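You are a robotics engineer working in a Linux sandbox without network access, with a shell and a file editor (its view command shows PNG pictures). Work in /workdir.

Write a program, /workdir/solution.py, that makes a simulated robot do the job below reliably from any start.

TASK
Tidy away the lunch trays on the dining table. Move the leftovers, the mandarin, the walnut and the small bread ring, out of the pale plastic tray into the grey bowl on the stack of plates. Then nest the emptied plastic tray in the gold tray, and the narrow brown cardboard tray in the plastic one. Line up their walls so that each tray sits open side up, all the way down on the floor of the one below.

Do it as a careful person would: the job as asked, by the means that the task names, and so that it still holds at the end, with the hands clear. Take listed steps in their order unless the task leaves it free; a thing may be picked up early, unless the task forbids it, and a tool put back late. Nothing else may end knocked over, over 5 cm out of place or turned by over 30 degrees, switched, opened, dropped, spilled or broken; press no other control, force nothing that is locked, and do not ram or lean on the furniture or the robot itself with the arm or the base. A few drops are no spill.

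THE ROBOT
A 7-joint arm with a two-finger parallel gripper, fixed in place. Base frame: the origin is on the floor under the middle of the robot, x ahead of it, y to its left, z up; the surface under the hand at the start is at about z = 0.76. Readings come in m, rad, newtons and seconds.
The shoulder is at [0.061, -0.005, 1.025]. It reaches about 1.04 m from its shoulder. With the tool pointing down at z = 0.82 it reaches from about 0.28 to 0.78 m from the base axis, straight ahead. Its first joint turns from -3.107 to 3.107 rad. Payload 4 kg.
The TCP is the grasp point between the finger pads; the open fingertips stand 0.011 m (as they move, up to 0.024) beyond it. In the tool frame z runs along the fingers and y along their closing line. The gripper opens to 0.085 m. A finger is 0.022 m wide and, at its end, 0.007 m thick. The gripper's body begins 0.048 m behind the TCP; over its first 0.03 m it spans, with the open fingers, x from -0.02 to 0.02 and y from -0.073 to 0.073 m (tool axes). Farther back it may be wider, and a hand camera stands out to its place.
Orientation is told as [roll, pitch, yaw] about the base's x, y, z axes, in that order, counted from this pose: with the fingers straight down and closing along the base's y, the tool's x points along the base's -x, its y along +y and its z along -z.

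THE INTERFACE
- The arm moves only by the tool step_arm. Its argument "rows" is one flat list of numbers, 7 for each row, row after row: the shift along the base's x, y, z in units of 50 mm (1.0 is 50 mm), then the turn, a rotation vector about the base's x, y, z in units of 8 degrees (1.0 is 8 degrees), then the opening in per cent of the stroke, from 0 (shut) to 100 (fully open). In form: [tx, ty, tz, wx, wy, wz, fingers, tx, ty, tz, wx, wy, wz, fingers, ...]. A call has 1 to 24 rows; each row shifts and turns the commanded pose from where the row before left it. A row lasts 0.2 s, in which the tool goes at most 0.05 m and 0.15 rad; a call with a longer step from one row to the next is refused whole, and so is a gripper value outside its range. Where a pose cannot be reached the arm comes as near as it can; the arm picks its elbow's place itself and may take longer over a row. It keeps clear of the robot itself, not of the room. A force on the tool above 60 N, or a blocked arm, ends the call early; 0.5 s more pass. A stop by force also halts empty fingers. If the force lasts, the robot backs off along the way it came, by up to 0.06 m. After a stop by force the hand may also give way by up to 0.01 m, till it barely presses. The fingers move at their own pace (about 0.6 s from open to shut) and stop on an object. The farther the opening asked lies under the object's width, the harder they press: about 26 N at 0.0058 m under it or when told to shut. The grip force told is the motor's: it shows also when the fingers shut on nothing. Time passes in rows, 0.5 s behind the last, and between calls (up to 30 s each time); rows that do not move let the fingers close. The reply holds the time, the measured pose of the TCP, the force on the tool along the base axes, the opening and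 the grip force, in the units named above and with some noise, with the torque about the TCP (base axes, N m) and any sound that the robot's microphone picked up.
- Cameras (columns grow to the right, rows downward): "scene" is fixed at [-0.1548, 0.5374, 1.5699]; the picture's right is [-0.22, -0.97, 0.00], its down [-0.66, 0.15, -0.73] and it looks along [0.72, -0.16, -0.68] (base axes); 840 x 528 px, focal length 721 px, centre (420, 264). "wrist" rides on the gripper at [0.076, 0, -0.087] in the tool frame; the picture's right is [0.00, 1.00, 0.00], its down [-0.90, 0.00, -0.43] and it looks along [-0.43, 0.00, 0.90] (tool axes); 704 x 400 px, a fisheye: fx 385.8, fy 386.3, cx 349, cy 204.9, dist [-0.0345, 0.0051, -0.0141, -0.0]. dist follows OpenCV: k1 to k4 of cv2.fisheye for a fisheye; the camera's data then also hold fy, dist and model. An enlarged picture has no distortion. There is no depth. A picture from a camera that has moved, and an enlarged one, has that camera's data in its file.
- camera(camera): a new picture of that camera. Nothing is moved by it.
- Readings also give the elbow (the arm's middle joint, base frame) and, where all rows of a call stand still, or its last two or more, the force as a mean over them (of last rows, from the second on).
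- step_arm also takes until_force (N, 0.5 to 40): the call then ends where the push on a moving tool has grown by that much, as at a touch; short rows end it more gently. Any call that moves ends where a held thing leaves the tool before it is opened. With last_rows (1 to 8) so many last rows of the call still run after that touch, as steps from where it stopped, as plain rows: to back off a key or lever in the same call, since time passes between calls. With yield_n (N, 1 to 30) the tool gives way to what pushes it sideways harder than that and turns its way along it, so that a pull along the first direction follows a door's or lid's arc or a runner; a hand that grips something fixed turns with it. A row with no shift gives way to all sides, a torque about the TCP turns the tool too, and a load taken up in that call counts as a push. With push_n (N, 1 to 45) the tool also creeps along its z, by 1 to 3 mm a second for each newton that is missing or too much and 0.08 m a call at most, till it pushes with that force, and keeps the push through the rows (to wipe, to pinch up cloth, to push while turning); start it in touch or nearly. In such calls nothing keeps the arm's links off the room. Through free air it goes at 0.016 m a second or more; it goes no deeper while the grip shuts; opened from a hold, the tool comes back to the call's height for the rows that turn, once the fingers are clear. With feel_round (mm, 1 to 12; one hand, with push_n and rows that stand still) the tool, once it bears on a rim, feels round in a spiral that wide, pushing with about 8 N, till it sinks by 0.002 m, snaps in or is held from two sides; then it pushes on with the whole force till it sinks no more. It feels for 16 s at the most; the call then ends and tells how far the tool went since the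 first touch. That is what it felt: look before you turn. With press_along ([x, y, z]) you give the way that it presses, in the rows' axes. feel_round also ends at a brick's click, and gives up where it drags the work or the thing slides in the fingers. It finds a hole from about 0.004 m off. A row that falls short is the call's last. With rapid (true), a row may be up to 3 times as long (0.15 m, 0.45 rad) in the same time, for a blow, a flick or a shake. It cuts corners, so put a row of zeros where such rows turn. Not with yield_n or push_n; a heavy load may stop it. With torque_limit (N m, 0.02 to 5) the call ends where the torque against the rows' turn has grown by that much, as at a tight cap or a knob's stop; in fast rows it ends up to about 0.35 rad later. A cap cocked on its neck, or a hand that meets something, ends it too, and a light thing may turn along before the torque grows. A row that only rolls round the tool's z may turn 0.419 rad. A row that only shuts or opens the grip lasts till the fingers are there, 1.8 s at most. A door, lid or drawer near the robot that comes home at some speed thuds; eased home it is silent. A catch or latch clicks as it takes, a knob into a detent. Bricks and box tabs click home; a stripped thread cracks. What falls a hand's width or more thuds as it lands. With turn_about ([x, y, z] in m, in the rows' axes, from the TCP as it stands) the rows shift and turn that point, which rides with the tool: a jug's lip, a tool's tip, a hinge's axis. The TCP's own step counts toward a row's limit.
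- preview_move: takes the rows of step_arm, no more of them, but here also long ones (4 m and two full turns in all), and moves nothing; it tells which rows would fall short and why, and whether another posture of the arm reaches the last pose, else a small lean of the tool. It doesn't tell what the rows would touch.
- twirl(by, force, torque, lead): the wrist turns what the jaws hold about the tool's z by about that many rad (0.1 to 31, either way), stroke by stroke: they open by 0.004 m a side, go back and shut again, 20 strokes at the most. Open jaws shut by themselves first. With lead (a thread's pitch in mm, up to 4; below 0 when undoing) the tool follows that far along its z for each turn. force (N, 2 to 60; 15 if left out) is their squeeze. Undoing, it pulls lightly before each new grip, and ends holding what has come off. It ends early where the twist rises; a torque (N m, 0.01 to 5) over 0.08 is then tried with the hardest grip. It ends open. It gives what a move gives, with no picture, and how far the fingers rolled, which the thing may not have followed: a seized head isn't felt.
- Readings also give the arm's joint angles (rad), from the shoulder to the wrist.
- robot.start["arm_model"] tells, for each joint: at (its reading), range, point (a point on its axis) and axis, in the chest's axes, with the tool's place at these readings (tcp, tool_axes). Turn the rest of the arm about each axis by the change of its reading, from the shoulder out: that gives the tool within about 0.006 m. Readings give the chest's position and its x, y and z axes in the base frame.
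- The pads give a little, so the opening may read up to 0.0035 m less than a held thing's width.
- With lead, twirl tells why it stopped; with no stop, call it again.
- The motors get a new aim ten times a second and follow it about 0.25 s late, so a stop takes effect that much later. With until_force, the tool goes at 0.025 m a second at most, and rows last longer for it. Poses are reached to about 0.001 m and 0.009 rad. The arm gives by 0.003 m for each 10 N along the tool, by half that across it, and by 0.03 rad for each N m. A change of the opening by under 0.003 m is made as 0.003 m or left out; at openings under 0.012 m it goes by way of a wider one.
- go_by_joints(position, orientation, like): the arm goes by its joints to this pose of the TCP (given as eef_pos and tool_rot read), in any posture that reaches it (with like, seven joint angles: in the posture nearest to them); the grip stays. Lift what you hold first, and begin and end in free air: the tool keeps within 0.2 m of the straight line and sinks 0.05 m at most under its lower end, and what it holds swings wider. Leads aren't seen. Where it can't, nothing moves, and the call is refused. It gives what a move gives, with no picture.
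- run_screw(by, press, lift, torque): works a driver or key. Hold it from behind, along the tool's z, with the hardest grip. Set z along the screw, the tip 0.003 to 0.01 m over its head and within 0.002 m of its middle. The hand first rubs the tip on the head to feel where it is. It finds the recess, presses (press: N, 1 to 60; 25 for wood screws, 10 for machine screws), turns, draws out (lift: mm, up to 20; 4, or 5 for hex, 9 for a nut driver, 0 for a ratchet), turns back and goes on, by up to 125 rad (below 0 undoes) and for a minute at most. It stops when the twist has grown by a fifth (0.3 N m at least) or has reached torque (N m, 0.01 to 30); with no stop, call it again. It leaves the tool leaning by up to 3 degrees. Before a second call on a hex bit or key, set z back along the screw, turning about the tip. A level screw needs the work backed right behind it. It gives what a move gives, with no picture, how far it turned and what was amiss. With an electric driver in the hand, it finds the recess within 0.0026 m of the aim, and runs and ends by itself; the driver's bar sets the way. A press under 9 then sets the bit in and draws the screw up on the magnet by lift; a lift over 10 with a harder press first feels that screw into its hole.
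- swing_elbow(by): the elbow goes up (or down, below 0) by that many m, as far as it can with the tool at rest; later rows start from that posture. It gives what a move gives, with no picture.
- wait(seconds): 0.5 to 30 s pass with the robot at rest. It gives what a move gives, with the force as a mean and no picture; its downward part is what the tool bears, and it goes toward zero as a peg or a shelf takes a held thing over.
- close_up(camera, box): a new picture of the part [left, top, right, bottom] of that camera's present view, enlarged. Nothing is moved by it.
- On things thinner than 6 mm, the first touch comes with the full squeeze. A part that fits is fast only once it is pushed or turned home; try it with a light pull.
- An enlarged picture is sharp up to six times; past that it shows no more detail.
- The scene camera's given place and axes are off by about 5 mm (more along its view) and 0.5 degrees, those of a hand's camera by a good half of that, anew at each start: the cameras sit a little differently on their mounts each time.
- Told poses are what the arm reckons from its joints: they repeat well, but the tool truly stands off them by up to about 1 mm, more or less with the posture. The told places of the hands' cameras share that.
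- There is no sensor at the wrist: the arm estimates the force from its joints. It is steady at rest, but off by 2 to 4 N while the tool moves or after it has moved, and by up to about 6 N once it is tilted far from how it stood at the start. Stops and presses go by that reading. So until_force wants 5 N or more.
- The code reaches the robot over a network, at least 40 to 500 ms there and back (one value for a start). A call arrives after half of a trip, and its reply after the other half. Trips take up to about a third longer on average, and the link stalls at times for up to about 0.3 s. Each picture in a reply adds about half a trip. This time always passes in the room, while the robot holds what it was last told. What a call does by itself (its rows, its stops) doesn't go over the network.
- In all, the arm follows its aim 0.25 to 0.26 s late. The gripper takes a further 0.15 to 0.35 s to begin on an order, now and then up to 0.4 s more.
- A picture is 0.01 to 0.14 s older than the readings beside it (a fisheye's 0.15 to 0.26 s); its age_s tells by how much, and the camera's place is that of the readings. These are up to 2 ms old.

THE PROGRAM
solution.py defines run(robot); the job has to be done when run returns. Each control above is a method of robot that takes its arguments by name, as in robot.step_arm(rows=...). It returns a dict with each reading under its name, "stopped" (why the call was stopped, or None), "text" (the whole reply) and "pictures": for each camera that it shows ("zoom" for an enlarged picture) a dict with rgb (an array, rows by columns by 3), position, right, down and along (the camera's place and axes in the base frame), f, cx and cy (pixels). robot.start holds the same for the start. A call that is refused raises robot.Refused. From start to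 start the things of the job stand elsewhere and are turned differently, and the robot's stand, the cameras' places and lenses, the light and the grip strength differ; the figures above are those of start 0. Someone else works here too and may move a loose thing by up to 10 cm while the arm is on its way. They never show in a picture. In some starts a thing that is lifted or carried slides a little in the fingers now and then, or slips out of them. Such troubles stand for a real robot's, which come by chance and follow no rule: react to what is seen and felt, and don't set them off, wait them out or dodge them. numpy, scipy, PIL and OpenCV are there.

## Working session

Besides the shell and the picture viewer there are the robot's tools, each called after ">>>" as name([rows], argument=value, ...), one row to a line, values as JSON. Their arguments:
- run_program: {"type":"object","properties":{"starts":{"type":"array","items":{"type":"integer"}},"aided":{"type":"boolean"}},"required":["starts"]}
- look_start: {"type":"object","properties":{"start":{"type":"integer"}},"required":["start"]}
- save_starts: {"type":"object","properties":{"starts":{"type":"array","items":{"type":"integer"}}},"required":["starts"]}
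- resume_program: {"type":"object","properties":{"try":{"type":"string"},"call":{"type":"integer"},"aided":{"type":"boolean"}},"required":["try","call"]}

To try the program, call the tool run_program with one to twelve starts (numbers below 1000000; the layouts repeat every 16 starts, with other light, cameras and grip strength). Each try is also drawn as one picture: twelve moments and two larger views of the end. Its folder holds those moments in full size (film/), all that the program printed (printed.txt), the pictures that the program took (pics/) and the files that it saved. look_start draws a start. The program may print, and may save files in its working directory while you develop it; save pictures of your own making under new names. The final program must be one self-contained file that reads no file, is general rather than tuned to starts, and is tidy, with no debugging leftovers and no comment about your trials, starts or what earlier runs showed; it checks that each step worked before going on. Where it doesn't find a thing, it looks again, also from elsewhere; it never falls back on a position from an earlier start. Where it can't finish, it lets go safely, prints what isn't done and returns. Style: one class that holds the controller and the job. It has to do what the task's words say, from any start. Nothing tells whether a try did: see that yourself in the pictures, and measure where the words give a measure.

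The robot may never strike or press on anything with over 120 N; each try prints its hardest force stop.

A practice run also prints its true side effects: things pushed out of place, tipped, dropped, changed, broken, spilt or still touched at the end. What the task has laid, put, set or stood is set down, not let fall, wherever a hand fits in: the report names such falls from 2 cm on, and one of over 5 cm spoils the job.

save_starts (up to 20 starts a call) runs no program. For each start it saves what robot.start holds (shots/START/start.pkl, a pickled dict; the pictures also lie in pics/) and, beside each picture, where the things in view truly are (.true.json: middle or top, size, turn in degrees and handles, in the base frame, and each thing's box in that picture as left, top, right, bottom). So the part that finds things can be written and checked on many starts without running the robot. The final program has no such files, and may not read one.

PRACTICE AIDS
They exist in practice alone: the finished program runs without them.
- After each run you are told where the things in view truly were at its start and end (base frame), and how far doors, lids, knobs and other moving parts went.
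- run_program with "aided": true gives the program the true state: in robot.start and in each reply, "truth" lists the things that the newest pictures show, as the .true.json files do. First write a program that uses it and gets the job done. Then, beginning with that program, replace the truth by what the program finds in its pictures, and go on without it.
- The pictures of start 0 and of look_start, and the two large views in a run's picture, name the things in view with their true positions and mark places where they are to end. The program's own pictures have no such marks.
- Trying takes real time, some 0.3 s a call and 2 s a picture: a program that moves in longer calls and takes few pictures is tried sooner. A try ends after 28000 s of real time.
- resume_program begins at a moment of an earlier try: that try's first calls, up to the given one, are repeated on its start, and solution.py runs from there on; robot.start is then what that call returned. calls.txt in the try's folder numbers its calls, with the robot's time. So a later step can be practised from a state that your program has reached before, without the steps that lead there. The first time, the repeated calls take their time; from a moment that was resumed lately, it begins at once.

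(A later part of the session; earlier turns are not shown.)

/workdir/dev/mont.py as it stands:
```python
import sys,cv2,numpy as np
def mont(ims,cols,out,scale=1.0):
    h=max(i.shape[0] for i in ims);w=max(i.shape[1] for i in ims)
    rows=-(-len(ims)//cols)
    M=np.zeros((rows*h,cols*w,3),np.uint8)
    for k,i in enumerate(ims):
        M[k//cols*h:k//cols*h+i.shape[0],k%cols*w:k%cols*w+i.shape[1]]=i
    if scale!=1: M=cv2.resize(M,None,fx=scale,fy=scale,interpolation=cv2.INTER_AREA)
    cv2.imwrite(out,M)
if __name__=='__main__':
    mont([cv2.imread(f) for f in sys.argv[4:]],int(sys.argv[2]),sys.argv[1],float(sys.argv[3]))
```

```bash
cd /workdir; cat src/a_head.py
```

```text
"""Tidy the lunch trays: the leftovers into the bowl, then the three trays into one another.

Poses are 4 x 4 matrices in the base frame. The pose of a tray or of the bowl lies in the middle of
its rim, that of a leftover in its centre; x runs along the length and z up.
"""
from collections import namedtuple
from itertools import product
from types import SimpleNamespace

import cv2
import numpy as np
from scipy import ndimage
from scipy.optimize import least_squares
from scipy.spatial import cKDTree
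from scipy.spatial.transform import Rotation

Tray = namedtuple("Tray", "name length width height")
Leftover = namedtuple("Leftover", "name length width height squeeze")
Dish = namedtuple("Dish", "name radius rim_z")

TABLE_Z = 0.76
WALL = 0.004                # thickness of the trays' walls and floors
CORNER = 0.010              # radius of their corners
GOLD = Tray("gold tray", 0.220, 0.150, 0.020)
PLASTIC = Tray("plastic tray", 0.200, 0.125, 0.025)
CARDBOARD = Tray("cardboard tray", 0.190, 0.080, 0.022)
TRAYS = (GOLD, PLASTIC, CARDBOARD)
NESTED_RIM_Z = {tray: TABLE_Z + level * WALL + tray.height for level, tray in enumerate(TRAYS)}

# squeeze: how far under its width the jaws are asked to close. The bread ring is brittle.
MANDARIN = Leftover("mandarin", 0.056, 0.056, 0.044, 0.0038)
WALNUT = Leftover("walnut", 0.038, 0.0308, 0.027, 0.0045)
RING = Leftover("bread ring", 0.045, 0.0388, 0.011, 0.0022)
LEFTOVERS = (MANDARIN, WALNUT, RING)

# Cuts through the place setting, as (distance from the bowl's axis, height above the table).
BOWL = Dish("bowl", 0.078, TABLE_Z + 0.078)
MAT_RADIUS = 0.199
BOWL_CUT = np.array([(0, 0.018), (0.036, 0.018), (0.047, 0.023), (0.057, 0.033), (0.068, 0.050), (0.078, 0.078)])
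PLATES_CUT = np.array([(0.045, 0.014), (0.080, 0.017), (0.105, 0.029), (0.106, 0.014), (0.140, 0.025),
                       (0.141, 0.004), (MAT_RADIUS, 0.004), (MAT_RADIUS + 0.001, 0)])

STROKE = 0.085
DOWN = np.diag([1.0, -1.0, -1.0])           # tool axes with the fingers down and the camera towards +x
TOLD_ZERO = np.diag([-1.0, 1.0, -1.0])      # tool axes where the robot tells roll, pitch and yaw as zero
MAX_TWIST = 2.7                             # of the wrist, from the camera facing away from the robot


# ---------------------------------------------------------------------------------------- geometry

def wrap(angle):
    return (angle + np.pi) % (2 * np.pi) - np.pi


def turn(x=0.0, y=0.0, z=0.0):
    return Rotation.from_rotvec([x, y, z]).as_matrix()


def rotvec(rotation):
    return Rotation.from_matrix(rotation).as_rotvec()


def frame(position=(0, 0, 0), rotation=np.eye(3)):
    pose = np.eye(4)
    pose[:3, :3], pose[:3, 3] = rotation, position
    return pose


def nudge(six):
    return frame(six[:3], turn(*six[3:]))


def raised(pose, height):
    return frame((0, 0, height)) @ pose


def carried(pose, points):
    return points @ pose[:3, :3].T + pose[:3, 3]


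def heading(pose):
    """The direction of the x axis about the vertical, for an upright or a downward frame."""
    up = np.sign(pose[2, 2])
    return np.arctan2(pose[1, 0] - up * pose[0, 1], pose[0, 0] + up * pose[1, 1])


def tilt(pose):
    return np.arccos(min(1.0, abs(pose[2, 2])))


def apart(first, second):
    """The distance and the angle between two poses."""
    return np.linalg.norm(first[:3, 3] - second[:3, 3]), np.linalg.norm(rotvec(first[:3, :3].T @ second[:3, :3]))


def close(first, second, distance, angle):
    shift, rotation = apart(first, second)
    return shift < distance and rotation < angle


def outside_outline(tray, x, y):
    """How far points lie outside a tray's outline, in its own frame; negative inside."""
    dx, dy = np.abs(x) - tray.length / 2 + CORNER, np.abs(y) - tray.width / 2 + CORNER
    return np.hypot(np.maximum(dx, 0), np.maximum(dy, 0)) + np.minimum(np.maximum(dx, dy), 0) - CORNER


def box_corners(xs, ys, zs):
    return np.array(list(product(xs, ys, zs)))


def tray_corners(tray):
    return box_corners((-tray.length / 2, tray.length / 2), (-tray.width / 2, tray.width / 2), (-tray.height, 0))


def tip_reach(opening):
    """How far the fingertips stand beyond the TCP: they swing forward as they close."""
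    return np.sqrt(0.057 ** 2 - (opening / 2 - 0.006) ** 2) - 0.0327


# ---------------------------------------------------------------------------------------- pictures

def project(view, points):
    local = carried(np.linalg.inv(view.pose), points)
    if view.dist is None:
        return local[..., :2] / np.maximum(local[..., 2:], 1e-3) * view.focal + view.centre
    radius = np.maximum(np.hypot(local[..., 0], local[..., 1]), 1e-9)
    angle = np.minimum(np.arctan2(radius, local[..., 2]), 1.3)
    bent = angle * np.polyval([*view.dist[::-1], 1.0], angle ** 2)
    return local[..., :2] * (bent / radius)[..., None] * view.focal + view.centre


def hide(view, pose, corners):
    """A copy of the view in which the convex body with these corners counts as unseen."""
    outline = (corners[:, None, None] + np.linspace(0, 1, 9)[:, None] * (corners[None, :, None] - corners[:, None, None]))
    hull = cv2.convexHull(project(view, carried(pose, outline.reshape(-1, 3))).astype(np.int32))
    seen = cv2.fillConvexPoly(view.seen.copy(), hull, 0.0)
    return SimpleNamespace(**{**vars(view), "seen": seen})


def sample(view, points):
    """The colours (white is 1) at a two-dimensional array of points, and where they are in sight."""
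    pixels = project(view, points).astype(np.float32)
    return cv2.remap(view.rgb, pixels, None, cv2.INTER_LINEAR), cv2.remap(view.seen, pixels, None, cv2.INTER_LINEAR) > 0.99


def ramp(value, low, high):
    """-1 at low, 1 at high."""
    return np.clip(2 * (value - low) / (high - low) - 1, -1, 1)


def top_view(view, centre, reach, cell):
    """The picture laid flat on the level plane through centre, as maps of lightness and hue."""
    steps = np.arange(-round(reach / cell), round(reach / cell) + 1) * cell
    points = np.stack([*np.meshgrid(steps, steps), np.zeros((len(steps),) * 2)], -1) + centre
    rgb, seen = sample(view, points)
    red, green, blue = np.moveaxis(np.log(rgb + 0.06), -1, 0)
    return SimpleNamespace(points=points, cell=cell, seen=seen, light=(red + green + blue) / 3, warm=red - blue,
                           red=red - green, yellow=2 * green - red - blue, tint=rgb[..., 0] - rgb[..., 2])


def ridges(top, width):
    """How much lighter each place is than its surroundings."""
    seen = top.seen.astype(np.float32)
    around = [cv2.GaussianBlur(layer, (0, 0), width / top.cell) for layer in (top.light * seen, seen)]
    return top.light - around[0] / np.maximum(around[1], 1e-3)


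def match(top, layers, outline, size, angles=(0.0,), allowed=True):
    """The best score and pose of a template. Each layer is (map, weight, band): the map's mean is taken
    where outline(x, y) lies within the band."""
    steps = np.arange(-round(size / top.cell), round(size / top.cell) + 1) * top.cell
    x, y = np.meshgrid(steps, steps)
    best = -np.inf, None
    for angle in angles:
        distance = outline(x * np.cos(angle) + y * np.sin(angle), y * np.cos(angle) - x * np.sin(angle))
        score = 0
        for values, weight, (low, high) in layers:
            band = ((distance >= low) & (distance <= high)).astype(np.float32)
            score = score + cv2.filter2D((values * top.seen).astype(np.float32), -1, weight * band / band.sum(),
                                         borderType=cv2.BORDER_CONSTANT)
        score = np.where(allowed, score, -1.0)
        peak = np.unravel_index(score.argmax(), score.shape)
        if score[peak] > best[0]:
            best = score[peak], frame(top.points[peak], turn(z=angle))
    return best


def spot_tray(view, tray, centre, reach, cell):
    """The rough pose of a tray whose rim lies at the height of centre, or None."""
    sunk = 0.0 if tray is PLASTIC else tray.height / 2
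    top = top_view(view, centre - (0, 0, sunk), reach, cell)
    pale = np.minimum(ramp(top.warm, 0.40, 0.20), ramp(top.light, -1.1, -0.7))
    if tray is PLASTIC:
        rim = ramp(ridges(top, 0.005), -0.07, 0.07)
        layers = [(rim, 0.45, (-WALL, 0)), (rim, -0.25, (-0.012, -0.007)), (pale, 0.3, (-0.05, 0))]
    else:
        hue = ramp(top.yellow, 0.1, 0.3) if tray is GOLD else ramp(top.yellow, 0.4, 0.2)
        layers = [(np.minimum(ramp(top.warm, 0.3, 0.5), hue), 0.6, (-0.009, -0.001)), (pale, 0.4, (0.007, 0.018))]
    score, pose = match(top, layers, lambda x, y: outside_outline(tray, x, y), np.hypot(tray.length, tray.width) / 2 + 0.02,
                        np.radians(np.arange(-90, 90, 3)))
    return raised(pose, sunk) if score > SPOT_SCORE else None


def spot_mat(view, centre, reach):
    """The rough pose of the bowl, from the dark round mat that its plates stand on, or None."""
    top = top_view(view, np.array([*centre[:2], TABLE_Z + 0.004]), reach, 0.005)
    dark, plain = ramp(top.light, -0.4, -0.8), ramp(np.abs(top.warm), 0.6, 0.4)
    layers = [(np.minimum(dark, plain), 0.6, (-0.04, -0.005)), (np.minimum(-dark, plain), 0.4, (0.005, 0.03))]
    score, pose = match(top, layers, lambda x, y: np.hypot(x, y) - MAT_RADIUS, MAT_RADIUS + 0.03)
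    return frame((*pose[:2, 3], BOWL.rim_z)) if score > SPOT_SCORE else None


def spot_bowl(view, centre, reach):
    """The pose of the bowl, from the light line of its rim, or None."""
    top = top_view(view, centre, reach + BOWL.radius + 0.01, 0.001)
    rim = ramp(ndimage.maximum_filter(ridges(top, 0.002), 3), 0.0, 0.2)
    layers = [(rim, 0.5, (-0.001, 0.001)), (rim, -0.5, (-0.012, -0.005))]
    score, pose = match(top, layers, lambda x, y: np.hypot(x, y) - BOWL.radius, BOWL.radius + 0.002,
                        allowed=np.linalg.norm(top.points - centre, axis=-1) < reach)
    return pose if score > SPOT_SCORE else None


def rim_edges(view, tray, pose, reach):
    """Points on the edges of a tray that the view shows, their outward normals, and how strongly the
    picture answers at each offset along the normal (1 is a clear edge)."""
    eye = np.linalg.inv(pose)[:3] @ view.pose[:, 3]
    edges = []
    for axis, side in product((0, 1), (-1, 1)):
        half = np.array([tray.length, tray.width]) / 2
        normal, along = side * np.eye(3)[axis], np.eye(3)[1 - axis]
        from_within = eye @ normal < half[axis]
        if tray is PLASTIC:
            lines = [(WALL - 0.0003, -0.0003, -1)] + [(0.0003, -0.0003, 1)] * int(from_within)
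        else:
            lines = [(0.0003, -0.0003 if from_within else 0.001 - tray.height, 1)]
        stretch = half[1 - axis] - CORNER - 0.003
        for (inset, height, falling), place in product(lines, np.linspace(-stretch, stretch, round(stretch / 0.004))):
            edges.append([*(normal * (half[axis] - inset) + along * place + (0, 0, height)), *normal, *along, falling])
    points, normals, alongs, falling = np.split(np.array(edges), (3, 6, 9), axis=1)
    offsets = np.arange(-reach - 0.002, reach + 0.00201, 0.00025)
    lines = points[:, None] + offsets[:, None] * normals[:, None]
    samples = [sample(view, carried(pose, lines + shift * alongs[:, None])) for shift in np.linspace(-0.003, 0.003, 7)]
    rgb, seen = np.mean([s[0] for s in samples], 0), np.all([s[1] for s in samples], 0)
    value = np.log(rgb.mean(-1) + 0.06) / 0.05 if tray is PLASTIC else (rgb[..., 0] - rgb[..., 2]) / 0.08
    answer = -falling * ndimage.gaussian_filter1d(value, 2.0, order=1) * 7.0 * ndimage.minimum_filter1d(seen, 13)
    shown = ndimage.minimum_filter1d(seen, 13)[:, len(offsets) // 2]
    return points[shown], normals[shown], offsets[8:-8], answer[shown, 8:-8]


def slide_onto_edges(view, tray, pose):
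    """The pose shifted and turned a little in its own plane to where most edges answer."""
    points, normals, offsets, answer = rim_edges(view, tray, pose, 0.020)
    answer = ndimage.gaussian_filter1d(np.tanh(np.maximum(answer, 0) / 2), 2.0)
    shifts = np.arange(-0.012, 0.0121, 0.001)
    moves = box_corners(shifts, shifts, np.radians(np.arange(-5, 5.1, 0.5)))
    levers = np.c_[normals[:, :2], np.cross(points, normals)[:, 2]]
    columns = np.clip(np.round((moves @ levers.T - offsets[0]) / 0.00025).astype(int), 0, len(offsets) - 1)
    x, y, angle = moves[answer[np.arange(len(points)), columns].sum(1).argmax()]
    return pose @ frame((x, y, 0), turn(z=angle))


def sight_edges(view, tray, pose, reach):
    """The strongest answer near each edge point, as a ray in the camera's frame."""
    points, normals, offsets, answer = rim_edges(view, tray, pose, reach)
    peak = answer.argmax(1)
    strength = answer.max(1) * ((peak > 0) & (peak < len(offsets) - 1))
    rays = carried(np.linalg.inv(view.pose) @ pose, points + offsets[peak, None] * normals)
    return SimpleNamespace(points=points, normals=normals, rays=rays, weight=np.clip(strength - 0.5, 0, 1))


def edge_misses(sights, camera, pose):
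    """How far each sighted edge lies from the model's, in the tray's plane."""
    local = np.linalg.inv(pose) @ camera
    rays = sights.rays @ local[:3, :3].T
    hits = local[:3, 3] + rays * ((sights.points[:, 2] - local[2, 3]) / rays[:, 2])[:, None]
    return ((hits - sights.points) * sights.normals).sum(1)


def fit_tray(views, tray, guess, spread, mount_spread=(0,) * 6):
    """Fit a tray's edges to the views. The spreads say how far the six coordinates of the tray and of the
    camera's mount may be off; 0 holds one fixed. The support is the share of edge points that the
    pictures bear out, taken on the long or the short walls, whichever have less."""
    scale = np.array([*spread, *mount_spread])
    free, state = scale > 0, np.zeros(12)

    def unpack(values):
        state[free] = values * scale[free]
        return guess @ nudge(state[:6]), nudge(state[6:])

    def misses(values):
        pose, mount = unpack(values)
        return np.concatenate([edge_misses(s, view.pose @ mount, pose) for s, view in zip(sights, views)])

    def residuals(values):
        scaled = misses(values) / (reach / 4)
        return np.r_[weights * np.sign(scaled) * np.sqrt(np.log1p(scaled ** 2)) * 0.5, values]

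    values = np.zeros(free.sum())
    for reach in (0.007, 0.004, 0.0025, 0.0015):
        pose, mount = unpack(values)
        sights = [sight_edges(SimpleNamespace(**{**vars(view), "pose": view.pose @ mount}), tray, pose, reach) for view in views]
        weights = np.concatenate([s.weight for s in sights])
        values = least_squares(residuals, values, max_nfev=30).x
    borne_out = (np.abs(misses(values)) < 0.0008) & (weights > 0.2)
    at_ends = np.concatenate([s.normals[:, 0] != 0 for s in sights])
    support = min(borne_out[walls].sum() / max(walls.sum(), 6) for walls in (at_ends, ~at_ends))
    pose, mount = unpack(values)
    return SimpleNamespace(pose=pose, mount=mount, support=support, count=borne_out.sum())


def make_view(picture, mount=np.eye(4)):
    rgb = picture["rgb"].astype(np.float32)
    colours = cv2.resize(rgb, None, fx=0.125, fy=0.125, interpolation=cv2.INTER_AREA).reshape(-1, 3) + 1
    greys = colours[np.abs(np.log(colours[:, 0] / colours[:, 2])) < 0.4]
    lightness = greys.sum(1)
    white = np.median(greys[lightness >= np.percentile(lightness, 70)], axis=0)
    axes = np.array([picture["right"], picture["down"], picture["along"]]).T
    return SimpleNamespace(rgb=cv2.GaussianBlur(rgb / white, (0, 0), 0.6), seen=np.ones(rgb.shape[:2], np.float32),
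                           pose=frame(picture["position"], Rotation.from_matrix(axes).as_matrix()) @ mount,
                           focal=np.array([picture["f"], picture.get("fy", picture["f"])]),
                           centre=np.array([picture["cx"], picture["cy"]]) - 0.5, dist=picture.get("dist"))


def hide_fingers(view, tool, opening):
    tip = tip_reach(opening)
    for side in (-1, 1):
        inner = side * (opening / 2 - 0.003)
        view = hide(view, tool, box_corners((-0.014, 0.014), (inner, inner + side * 0.019), (tip - 0.045, tip + 0.003)))
        view = hide(view, tool, box_corners((-0.022, 0.022), (inner, side * 0.075), (-0.05, tip - 0.034)))
    return view

SPOT_SCORE=0.35
```

```bash
cd /workdir; cat dev/motion0.py; echo ------; cat dev/job0.py; echo -----; cat dev/lib.py; echo ----; cat dev/t2.py; ls dev runs; nproc
```

```text
import numpy as np, pickle, cv2
from scipy.spatial.transform import Rotation
DOWN = np.diag([1.0, -1.0, -1.0])
TOLD_ZERO = np.diag([-1.0, 1.0, -1.0])
STROKE=0.085
def wrap(a): return (a + np.pi) % (2*np.pi) - np.pi
def turn(v): return Rotation.from_rotvec(v).as_matrix()
def rotvec(R): return Rotation.from_matrix(R).as_rotvec()
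def about_z(a): return turn([0,0,a])
def frame(p=(0,0,0),R=np.eye(3)):
    T=np.eye(4); T[:3,:3]=R; T[:3,3]=p; return T
def heading(T): return np.arctan2(T[1,0]-T[0,1]*np.sign(T[2,2]),T[0,0]+T[1,1]*np.sign(T[2,2]))
def raised(T,dz): return frame([0,0,dz])@T
def tip_reach(g): return 0.0243-0.057+np.sqrt(0.057**2-(g/2-0.006)**2)
class M:
    def __init__(s,robot):
        s.robot=robot; s.state=robot.start; s.opening=STROKE; s.log=[]; s.truth={}
        m=robot.start['arm_model']; P=np.array(m['point'])
        s.shoulder=np.array(robot.start['chest position'])+P[1]
        s.upper=np.linalg.norm(P[3]-P[1]); s.fore=np.linalg.norm(P[5]-P[3]); s.hand=np.linalg.norm(np.array(m['tcp'])-P[5])
        s.far,s.near=s.span(0.35),s.span(2.45)
        s.note(robot.start)
    def span(s,q4): return np.sqrt(s.upper**2+s.fore**2+2*s.upper*s.fore*np.cos(q4))
    def note(s,r):
        for o in r.get('truth',[]) or []:
            s.truth[o['name']+('' if 'centre' in o else ' top')]=o
    def tool(s):
        return frame(s.state['eef_pos'],Rotation.from_euler('xyz',s.state['tool_rot']).as_matrix()@TOLD_ZERO)
    def wrist(s,T): return T[:3,3]-s.hand*T[:3,2]-s.shoulder
    def azimuth(s,p): return np.arctan2(p[1]-s.shoulder[1],p[0]-s.shoulder[0])
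    def twist(s,T):
        w=s.wrist(T); return wrap(heading(T)-np.arctan2(w[1],w[0]))
    def posture(s,T):
        w=s.wrist(T); d=np.clip(np.linalg.norm(w),s.near,s.far)
        q4=np.arccos((d*d-s.upper**2-s.fore**2)/(2*s.upper*s.fore))
        q2=np.arctan2(np.hypot(w[0],w[1]),w[2])-np.arctan2(s.fore*np.sin(q4),s.upper+s.fore*np.cos(q4))
        return [float(v) for v in (np.arctan2(w[1],w[0]),q2,0,q4,0,np.pi-q2-q4,s.twist(T))]
    def excess(s,T):
        d=np.linalg.norm(s.wrist(T)); return d-np.clip(d,s.near,s.far)
    def by_joints(s,T):
        s.state=s.robot.go_by_joints(position=[float(v) for v in T[:3,3]],orientation=[float(v) for v in Rotation.from_matrix(T[:3,:3]@TOLD_ZERO).as_euler('xyz')],like=s.posture(T))
        s.report('joints',T)
    def report(s,what,T):
        E=s.tool(); r=s.state
        print(what,'t=%.1f'%r['t'],np.round(T[:3,3],4),'err',np.round((E[:3,3]-T[:3,3])*1e3,1),np.round(rotvec(E[:3,:3]@T[:3,:3].T)*1e3).astype(int),'q',np.round(r['joint angles'],2),'F',r['ft_force'],'gap',r['finger_gap'],r['gripper_force'],r['stopped'] or '',[l for l in r['text'].split('\n') if 'sound' in l or 'hear' in l] or '')
    def follow(s,path,**kw):
        rows=[];a=s.tool()
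        for b in path:
            rows.append([*((b[:3,3]-a[:3,3])/0.05),*(rotvec(b[:3,:3]@a[:3,:3].T)/np.radians(8)),100*s.opening/STROKE]); a=b
        for i in range(0,len(rows),24):
            s.state=s.robot.step_arm(rows=[float(v) for row in rows[i:i+24] for v in row],**kw)
            if s.state['stopped']: break
        s.report('move',path[-1])
        return not s.state['stopped']
    def line(s,T,step=0.02,**kw):
        A=s.tool(); d=T[:3,3]-A[:3,3]; w=rotvec(T[:3,:3]@A[:3,:3].T)
        n=int(max(1,np.ceil(np.linalg.norm(d)/step),np.ceil(np.linalg.norm(w)/min(0.14,step*5))))
        return s.follow([frame(A[:3,3]+d*k/n,turn(w*k/n)@A[:3,:3]) for k in range(1,n+1)],**kw)
    def travel(s,T,pivot=np.zeros(3),step=0.04):
        def coords(T):
            p=T[:3,3]+T[:3,:3]@pivot-s.shoulder; w=s.wrist(T)
            h=np.arctan2(w[1],w[0])+s.twist(T)
            return np.array([np.arctan2(p[1],p[0]),np.hypot(p[0],p[1]),p[2],h,*rotvec(about_z(-h)@T[:3,:3]@DOWN)])
        def pose(c):
            R=about_z(c[3])@turn(c[4:])@DOWN
            X=frame(s.shoulder+[c[1]*np.cos(c[0]),c[1]*np.sin(c[0]),c[2]]-R@pivot,R)
            w=s.wrist(X); X[:2,3]-=s.excess(X)*w[:2]*np.linalg.norm(w)/(w[:2]@w[:2])
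            return X
        a,b=coords(s.tool()),coords(T)
        for n in range(1,200):
            u=np.linspace(0,1,n+1); u=u-0.6*np.sin(2*np.pi*u)/(2*np.pi)
            path=[s.tool()]+[pose(a+(b-a)*k) for k in u[1:-1]]+[T]
            if all(np.linalg.norm(B[:3,3]-A[:3,3])<step and np.linalg.norm(rotvec(B[:3,:3]@A[:3,:3].T))<0.145 for A,B in zip(path,path[1:])): break
        return s.follow(path[1:])
    def grip(s,opening):
        s.opening=opening; s.follow([s.tool()])
    def aimed(s,point,head,local):
        """Tool pose with the given heading that has point at local (tool frame), leaning as little as reach needs."""
        az=s.azimuth(point); axis=np.array([np.sin(az),-np.cos(az),0])
        for lean in sorted(np.arange(-0.5,0.7,0.02),key=abs):
            R=turn(axis*lean)@about_z(head)@DOWN
            T=frame(point-R@local,R)
            if s.excess(T)==0: return T
    def shot(s,name,cam='wrist',box=None):
        r=s.robot.camera(camera=cam) if box is None else s.robot.close_up(camera=cam,box=box)
        s.note(r)
        s.log.append((name,{k:v for k,v in s.state.items() if k not in('pictures','truth')},r))
        return r
    def save(s,f='log.pkl'): pickle.dump(s.log,open(f,'wb'))
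------
SIZE={'fridge egg tray':(0.2,0.125,0.025),'key tray':(0.22,0.15,0.02),'egg tray':(0.19,0.08,0.022)}
def tray_pose(x,name):
    o=x.truth[name]; yaw=np.radians(o['yaw'])+(np.pi/2 if name=='fridge egg tray' else 0)
    return frame([*o['centre'][:2],o['centre'][2]+SIZE[name][2]/2],about_z(yaw))
def look_at(x,point,name,head=None,h=0.17):
    az=x.azimuth(point)
    if head is None: head=az+np.clip(x.twist(x.tool()),-2.6,2.6)
    x.travel(x.aimed(np.array(point),head,np.array([-0.02,0,h]))); x.shot(name)
def show(x,*names):
    x.shot('scene','scene')
    for n in names: print('   TRUTH',n,{k:v for k,v in x.truth[n].items() if k not in('name','size')})
def leftover(x,name,close_dir,width,opening,tipz,spot,drop,squeeze):
    o=x.truth[name]; c=np.array(o['centre'])
    heads=[close_dir+np.pi/2,close_dir-np.pi/2]
    head=max(heads,key=lambda h:abs(wrap(h-x.azimuth(c))) if abs(wrap(h-x.azimuth(c)))<2.7 else 0)
    x.opening=opening
    look_at(x,c,'hover '+name,head,0.12); c=np.array(x.truth[name]['centre'])
    tip=np.array([c[0],c[1],tipz]); G=x.aimed(tip,head,np.array([0,0,tip_reach(width)]))
    x.travel(raised(G,0.04)); x.shot('pre '+name); x.line(raised(G,0.03))
    x.line(G,step=0.004,until_force=8); x.shot('at '+name)
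    ask=width-0.0008
    for k in range(8):
        x.grip(ask+0.004); x.grip(ask)
        if x.state['gripper_force']>squeeze: break
        ask-=0.0009
    x.shot('shut '+name)
    x.line(raised(G,0.04),step=0.01); x.shot('lift '+name); x.line(raised(G,0.10))
    show(x,name)
    b=np.array(x.truth['laid bowl top']['top']); az=x.azimuth(b)
    d=az+spot[1]; p=b+spot[0]*np.array([np.cos(d),np.sin(d),0])
    head=min([d,d+np.pi],key=lambda h:abs(wrap(h-az)-x.twist(x.tool()))+(10 if abs(wrap(h-az))>2.7 else 0))
    p[2]=0.778+drop+tipz-0.764
    up=p.copy(); up[2]=0.855+tipz-0.764
    U=x.aimed(up,head,np.array([0,0,tip_reach(width)])); x.travel(U); x.shot('over '+name)
    P=raised(U,p[2]-up[2]); x.line(raised(P,0.02),step=0.015); x.line(P,step=0.003,until_force=7); x.shot('down '+name)
    show(x,name)
    x.grip(width+0.01); x.line(U); x.shot('after '+name)
    show(x,name)
def plan_tray(x,name,A,B,depth):
    L,W,H=SIZE[name]; best=None
    for side in (1,-1):
      for flip in (0,1):
        for lean in (0,0.1,-0.1,0.2,-0.2,0.3,-0.3):
            R=about_z(np.pi*flip)@turn([0,lean,0])@DOWN
            tip=np.array([(1-2*flip)*(L/2-0.07),side*(W/2-0.002),-depth+0.011*abs(np.sin(lean))])
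            g=frame(tip-R[:,2]*tip_reach(0.004),R)
            for half in (0,1):
                Bh=B@frame(R=about_z(np.pi*half)); Ts=[A@g,Bh@g]
                bad=sum(abs(x.excess(raised(T,dz)))*1000 for T in Ts for dz in (0,0.04))+sum(max(0,abs(x.twist(T))-2.7)*100 for T in Ts)
                cost=bad+abs(lean)*10+0.3*abs(x.twist(Ts[0])-x.twist(Ts[1]))+0.1*abs(x.twist(Ts[0])-x.twist(x.tool()))+2*sum(np.linalg.norm(x.wrist(T)) for T in Ts)
                if best is None or cost<best[0]: best=(cost,g,Bh,side,flip,lean,bad)
    print('plan',name,best[0],best[3:]); return best[1:4]
def nest(x,name,below,depth):
    look_at(x,tray_pose(x,below)[:3,3],'look '+below); look_at(x,tray_pose(x,name)[:3,3],'look '+name)
    A=tray_pose(x,name); B=raised(tray_pose(x,below),-SIZE[below][2]+0.004+SIZE[name][2])
    g,B,side=plan_tray(x,name,A,B,depth)
    x.opening=0.026; G=A@g
    x.travel(raised(G,0.06)); x.shot('pre '+name); x.line(raised(G,0.025)); x.line(G,step=0.004,until_force=8)
    x.grip(0.0); x.shot('shut '+name); x.line(raised(G,0.045),step=0.008); x.shot('lift '+name); show(x,name)
    piv=np.linalg.inv(g)[:3,3]
    if below=='key tray':
        B=B@frame([0,-side*0.004,0])
        x.travel(raised(B@g,0.04),piv,0.025); x.shot('over '+name); show(x,name)
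        x.line(raised(B@g,0.02),step=0.008); x.shot('low '+name)
        x.line(raised(B@g,-0.002),step=0.002,until_force=7); x.shot('down '+name); show(x,name,below)
    else:
        x.travel(raised(B@g,0.04),piv,0.025); x.shot('over '+name); show(x,name)
        e=np.sign(g[0,0]); L,W,H=SIZE[name]
        edge=frame([e*L/2,0,-H])
        def at(gap,height,tilt): return B@edge@frame([e*(0.001-gap),0,height],turn([0,e*tilt,0]))@np.linalg.inv(edge)@g
        x.line(at(0.005,0.026,0.06),step=0.008); x.shot('low '+name)
        x.line(at(0.005,0.014,0.06),step=0.003,until_force=7); x.shot('in '+name)
        x.line(at(-0.002,0.014,0.06),step=0.002); x.shot('push '+name); show(x,name,below)
        x.line(at(-0.0025,0.012,0.0),step=0.002); x.shot('level '+name)
        x.line(at(-0.001,-0.002,0.0),step=0.002,until_force=7); x.shot('down '+name); show(x,name,below)
    x.grip(0.012); x.shot('open '+name); x.line(raised(x.tool(),0.04),step=0.008); x.opening=0.085
    look_at(x,B[:3,3],'done '+name); show(x,name,below)
def run(robot):
    x=M(robot)
    try:
        c=tray_pose(x,'fridge egg tray'); az=x.azimuth(c[:3,3]); t=heading(c)
        x.by_joints(x.aimed(np.array([0.06+0.45*np.cos(az),0.45*np.sin(az),1.05]),az+2.3*np.sign(robot.start['joint angles'][6]),np.zeros(3)))
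        x.shot('high')
        e=tray_pose(x,'egg tray')[:3,3]; sg=np.sign(robot.start['joint angles'][6])
        for tw,h in ((2.4,0.17),(0.8,0.12),(-0.8,0.17)): look_at(x,e,'cal',x.azimuth(e)+sg*tw,h)
        look_at(x,c[:3,3],'plastic')
        look_at(x,np.array(x.truth['laid bowl top']['top'])+[0,0,0.06],'bowl',h=0.13)
        if PROBE:
            b=np.array(x.truth['laid bowl top']['top']); a=x.azimuth(b); x.opening=0
            for r in (0,0.03,0.04,0.05,0.06):
                p=b-r*np.array([np.cos(a),np.sin(a),0])+[0,0,0.07]
                T=x.aimed(p,a+np.pi/2,np.array([0,0,0.024])); x.travel(T); x.line(raised(T,-0.075),step=0.003,until_force=7)
                E=x.tool(); print('PROBE',r,E[:3,3]+E[:3,2]*0.024-b,E[:3,2]); x.line(T)
        leftover(x,'mandarin',t+np.radians(50),0.056,0.064,0.778,(0.018,0.0),0.003,3.5)
        leftover(x,'walnut',t,0.031,0.045,0.767,(0.034,2.3),0.008,6)
        leftover(x,'hard bread ring',t,0.039,0.053,0.7655,(0.034,-2.3),0.010,3.5)
        nest(x,'fridge egg tray','key tray',0.014)
        nest(x,'egg tray','fridge egg tray',0.015)
    finally: x.save(); print(' '*3000)
PROBE=False
-----
import sys,pickle,json,time
sys.path.insert(0,'dev')
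from mont import mont
exec(open('src/a_head.py').read())
np.set_printoptions(precision=2,suppress=True,linewidth=200)
TN={GOLD:'key tray',PLASTIC:'fridge egg tray',CARDBOARD:'egg tray',MANDARIN:'mandarin',WALNUT:'walnut',RING:'hard bread ring'}
def tpose(truth,t):
    if t is BOWL:
        o=[o for o in truth if o['name'] in('laid bowl','soup bowl')]
        return frame((*o[0].get('top',o[0].get('centre'))[:2],BOWL.rim_z)) if o else None
    o=[o for o in truth if o['name']==TN[t] and 'centre' in o]
    if not o:
        o=[o for o in truth if o['name']==TN[t]]
        if not o: return None
        o=dict(o[0]); o['centre']=[*o['top'][:2],o['top'][2]-0.004+t.height/2]
    else: o=o[0]
    yaw=np.radians(o['yaw'])+(np.pi/2 if t is PLASTIC else 0)
    return frame([*o['centre'][:2],o['centre'][2]+(t.height/2 if t in TRAYS else 0)],turn(z=yaw))
def err(P,T):
    if P is None: return 'None'
    if T is None: return 'no truth'
    d=(P[:3,3]-T[:3,3])*1e3
    return '(%5.1f %5.1f %5.1f |%5.1f t%.1f)'%(*d,np.degrees(wrap(2*(heading(P)-heading(T)))/2),np.degrees(tilt(P)))
def toolof(st): return frame(st['eef_pos'],Rotation.from_euler('xyz',st['tool_rot']).as_matrix()@TOLD_ZERO)
def wview(st,rep,mount=np.eye(4)): return hide_fingers(make_view(rep['pictures']['wrist'],mount),toolof(st),st['finger_gap'])
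RUNS=['runs/004_start0']+[f'runs/006_start{s}' for s in (5,6,8,12,14,1)]
_match=match
LAST=[0]
def match(*a,**k):
    r=_match(*a,**k); LAST[0]=r[0]; return r
----
from lib import *
for s in range(16):
    d=pickle.load(open(f'shots/{s}/start.pkl','rb')); tr=json.load(open(f'shots/{s}/pics/000_scene.true.json'))['things']
    v=make_view(d['pictures']['scene']); out=[]; t0=time.time()
    for t in TRAYS:
        P=spot_tray(v,t,np.array([0.5,0.1,TABLE_Z+t.height]),0.8,0.003); out.append(err(P,tpose(tr,t))+'%.2f'%LAST[0])
    P=spot_mat(v,np.array([0.5,0.1,0]),0.95); out.append(err(P,tpose(tr,BOWL))[:14]+'%.2f'%LAST[0])
    print(s,*out,'%.1fs'%(time.time()-t0))
dev:
base.py
job0.py
lib.py
ls.py
m.png
m2.png
mont.py
motion0.py
scene0.png
scene1.png
scene2.png
scene3.png
show.py
t1.py
t2.py
vis0.py
wrist0.png
wrist1.png

runs:
002_start0
003_start0
004_start0
005_start0
006_start1
006_start12
006_start14
006_start5
006_start6
006_start8
007_start8
008_start14
009_start1
010_start6
011_start8
012_start1
2
```

```bash
cd /workdir; cat dev/show.py dev/mont.py; cat shots/0/pics/000_scene.true.json | head -c 5000; ls runs/006_start5
```

```text
import sys,pickle,cv2,numpy as np
sys.path.insert(0,'dev'); from mont import mont
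L=pickle.load(open(sys.argv[1]+'/log.pkl','rb'))
if len(sys.argv)==2: print([(i,l[0]) for i,l in enumerate(L)]); sys.exit()
ims=[]
for i in map(int,sys.argv[4:]):
    im=np.ascontiguousarray(list(L[i][2]['pictures'].values())[0]['rgb'][...,::-1]); cv2.putText(im,f'{i} {L[i][0]}',(5,18),0,0.6,(0,0,255),2); ims.append(im)
mont(ims,int(sys.argv[2]),'dev/m.png',float(sys.argv[3]))
import sys,cv2,numpy as np
def mont(ims,cols,out,scale=1.0):
    h=max(i.shape[0] for i in ims);w=max(i.shape[1] for i in ims)
    rows=-(-len(ims)//cols)
    M=np.zeros((rows*h,cols*w,3),np.uint8)
    for k,i in enumerate(ims):
        M[k//cols*h:k//cols*h+i.shape[0],k%cols*w:k%cols*w+i.shape[1]]=i
    if scale!=1: M=cv2.resize(M,None,fx=scale,fy=scale,interpolation=cv2.INTER_AREA)
    cv2.imwrite(out,M)
if __name__=='__main__':
    mont([cv2.imread(f) for f in sys.argv[4:]],int(sys.argv[2]),sys.argv[1],float(sys.argv[3]))
{"time_s": 0.0, "things": [{"name": "mandarin", "centre": [0.58, 0.44, 0.785], "size": [0.056, 0.056, 0.044], "yaw": -135.0, "tilt": 5, "foot_top_z": [0.76, 0.81], "box": [361, 294, 397, 329]}, {"name": "laid bowl", "top": [0.373, 0.643, 0.778], "size": [0.069, 0.069], "yaw": -135.0}, {"name": "walnut", "centre": [0.633, 0.323, 0.777], "size": [0.038, 0.031, 0.029], "yaw": -135.0, "tilt": 17, "foot_top_z": [0.757, 0.797], "box": [433, 269, 455, 289]}, {"name": "hard bread ring", "centre": [0.608, 0.382, 0.769], "size": [0.045, 0.039, 0.011], "yaw": -135.0, "tilt": 0, "foot_top_z": [0.764, 0.775], "box": [399, 288, 428, 311]}, {"name": "fridge egg tray", "centre": [0.608, 0.382, 0.772], "size": [0.125, 0.2, 0.025], "yaw": -135.0, "tilt": 0, "foot_top_z": [0.76, 0.785], "box": [345, 244, 478, 358]}, {"name": "key tray", "top": [0.747, 0.187, 0.764], "size": [0.212, 0.142], "yaw":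 -55.0}, {"name": "egg tray", "centre": [0.378, 0.219, 0.771], "size": [0.19, 0.08, 0.022], "yaw": -111.0, "tilt": 0, "foot_top_z": [0.76, 0.782], "box": [495, 362, 640, 431]}, {"name": "fridge egg tray", "top": [0.608, 0.382, 0.764], "size": [0.117, 0.192], "yaw": -135.0}, {"name": "key tray", "centre": [0.747, 0.187, 0.77], "size": [0.22, 0.15, 0.02], "yaw": -55.0, "tilt": 0, "foot_top_z": [0.76, 0.78], "box": [434, 177, 576, 279]}]}calls.txt
film
film.png
log.pkl
pics
printed.txt
solution.py
```

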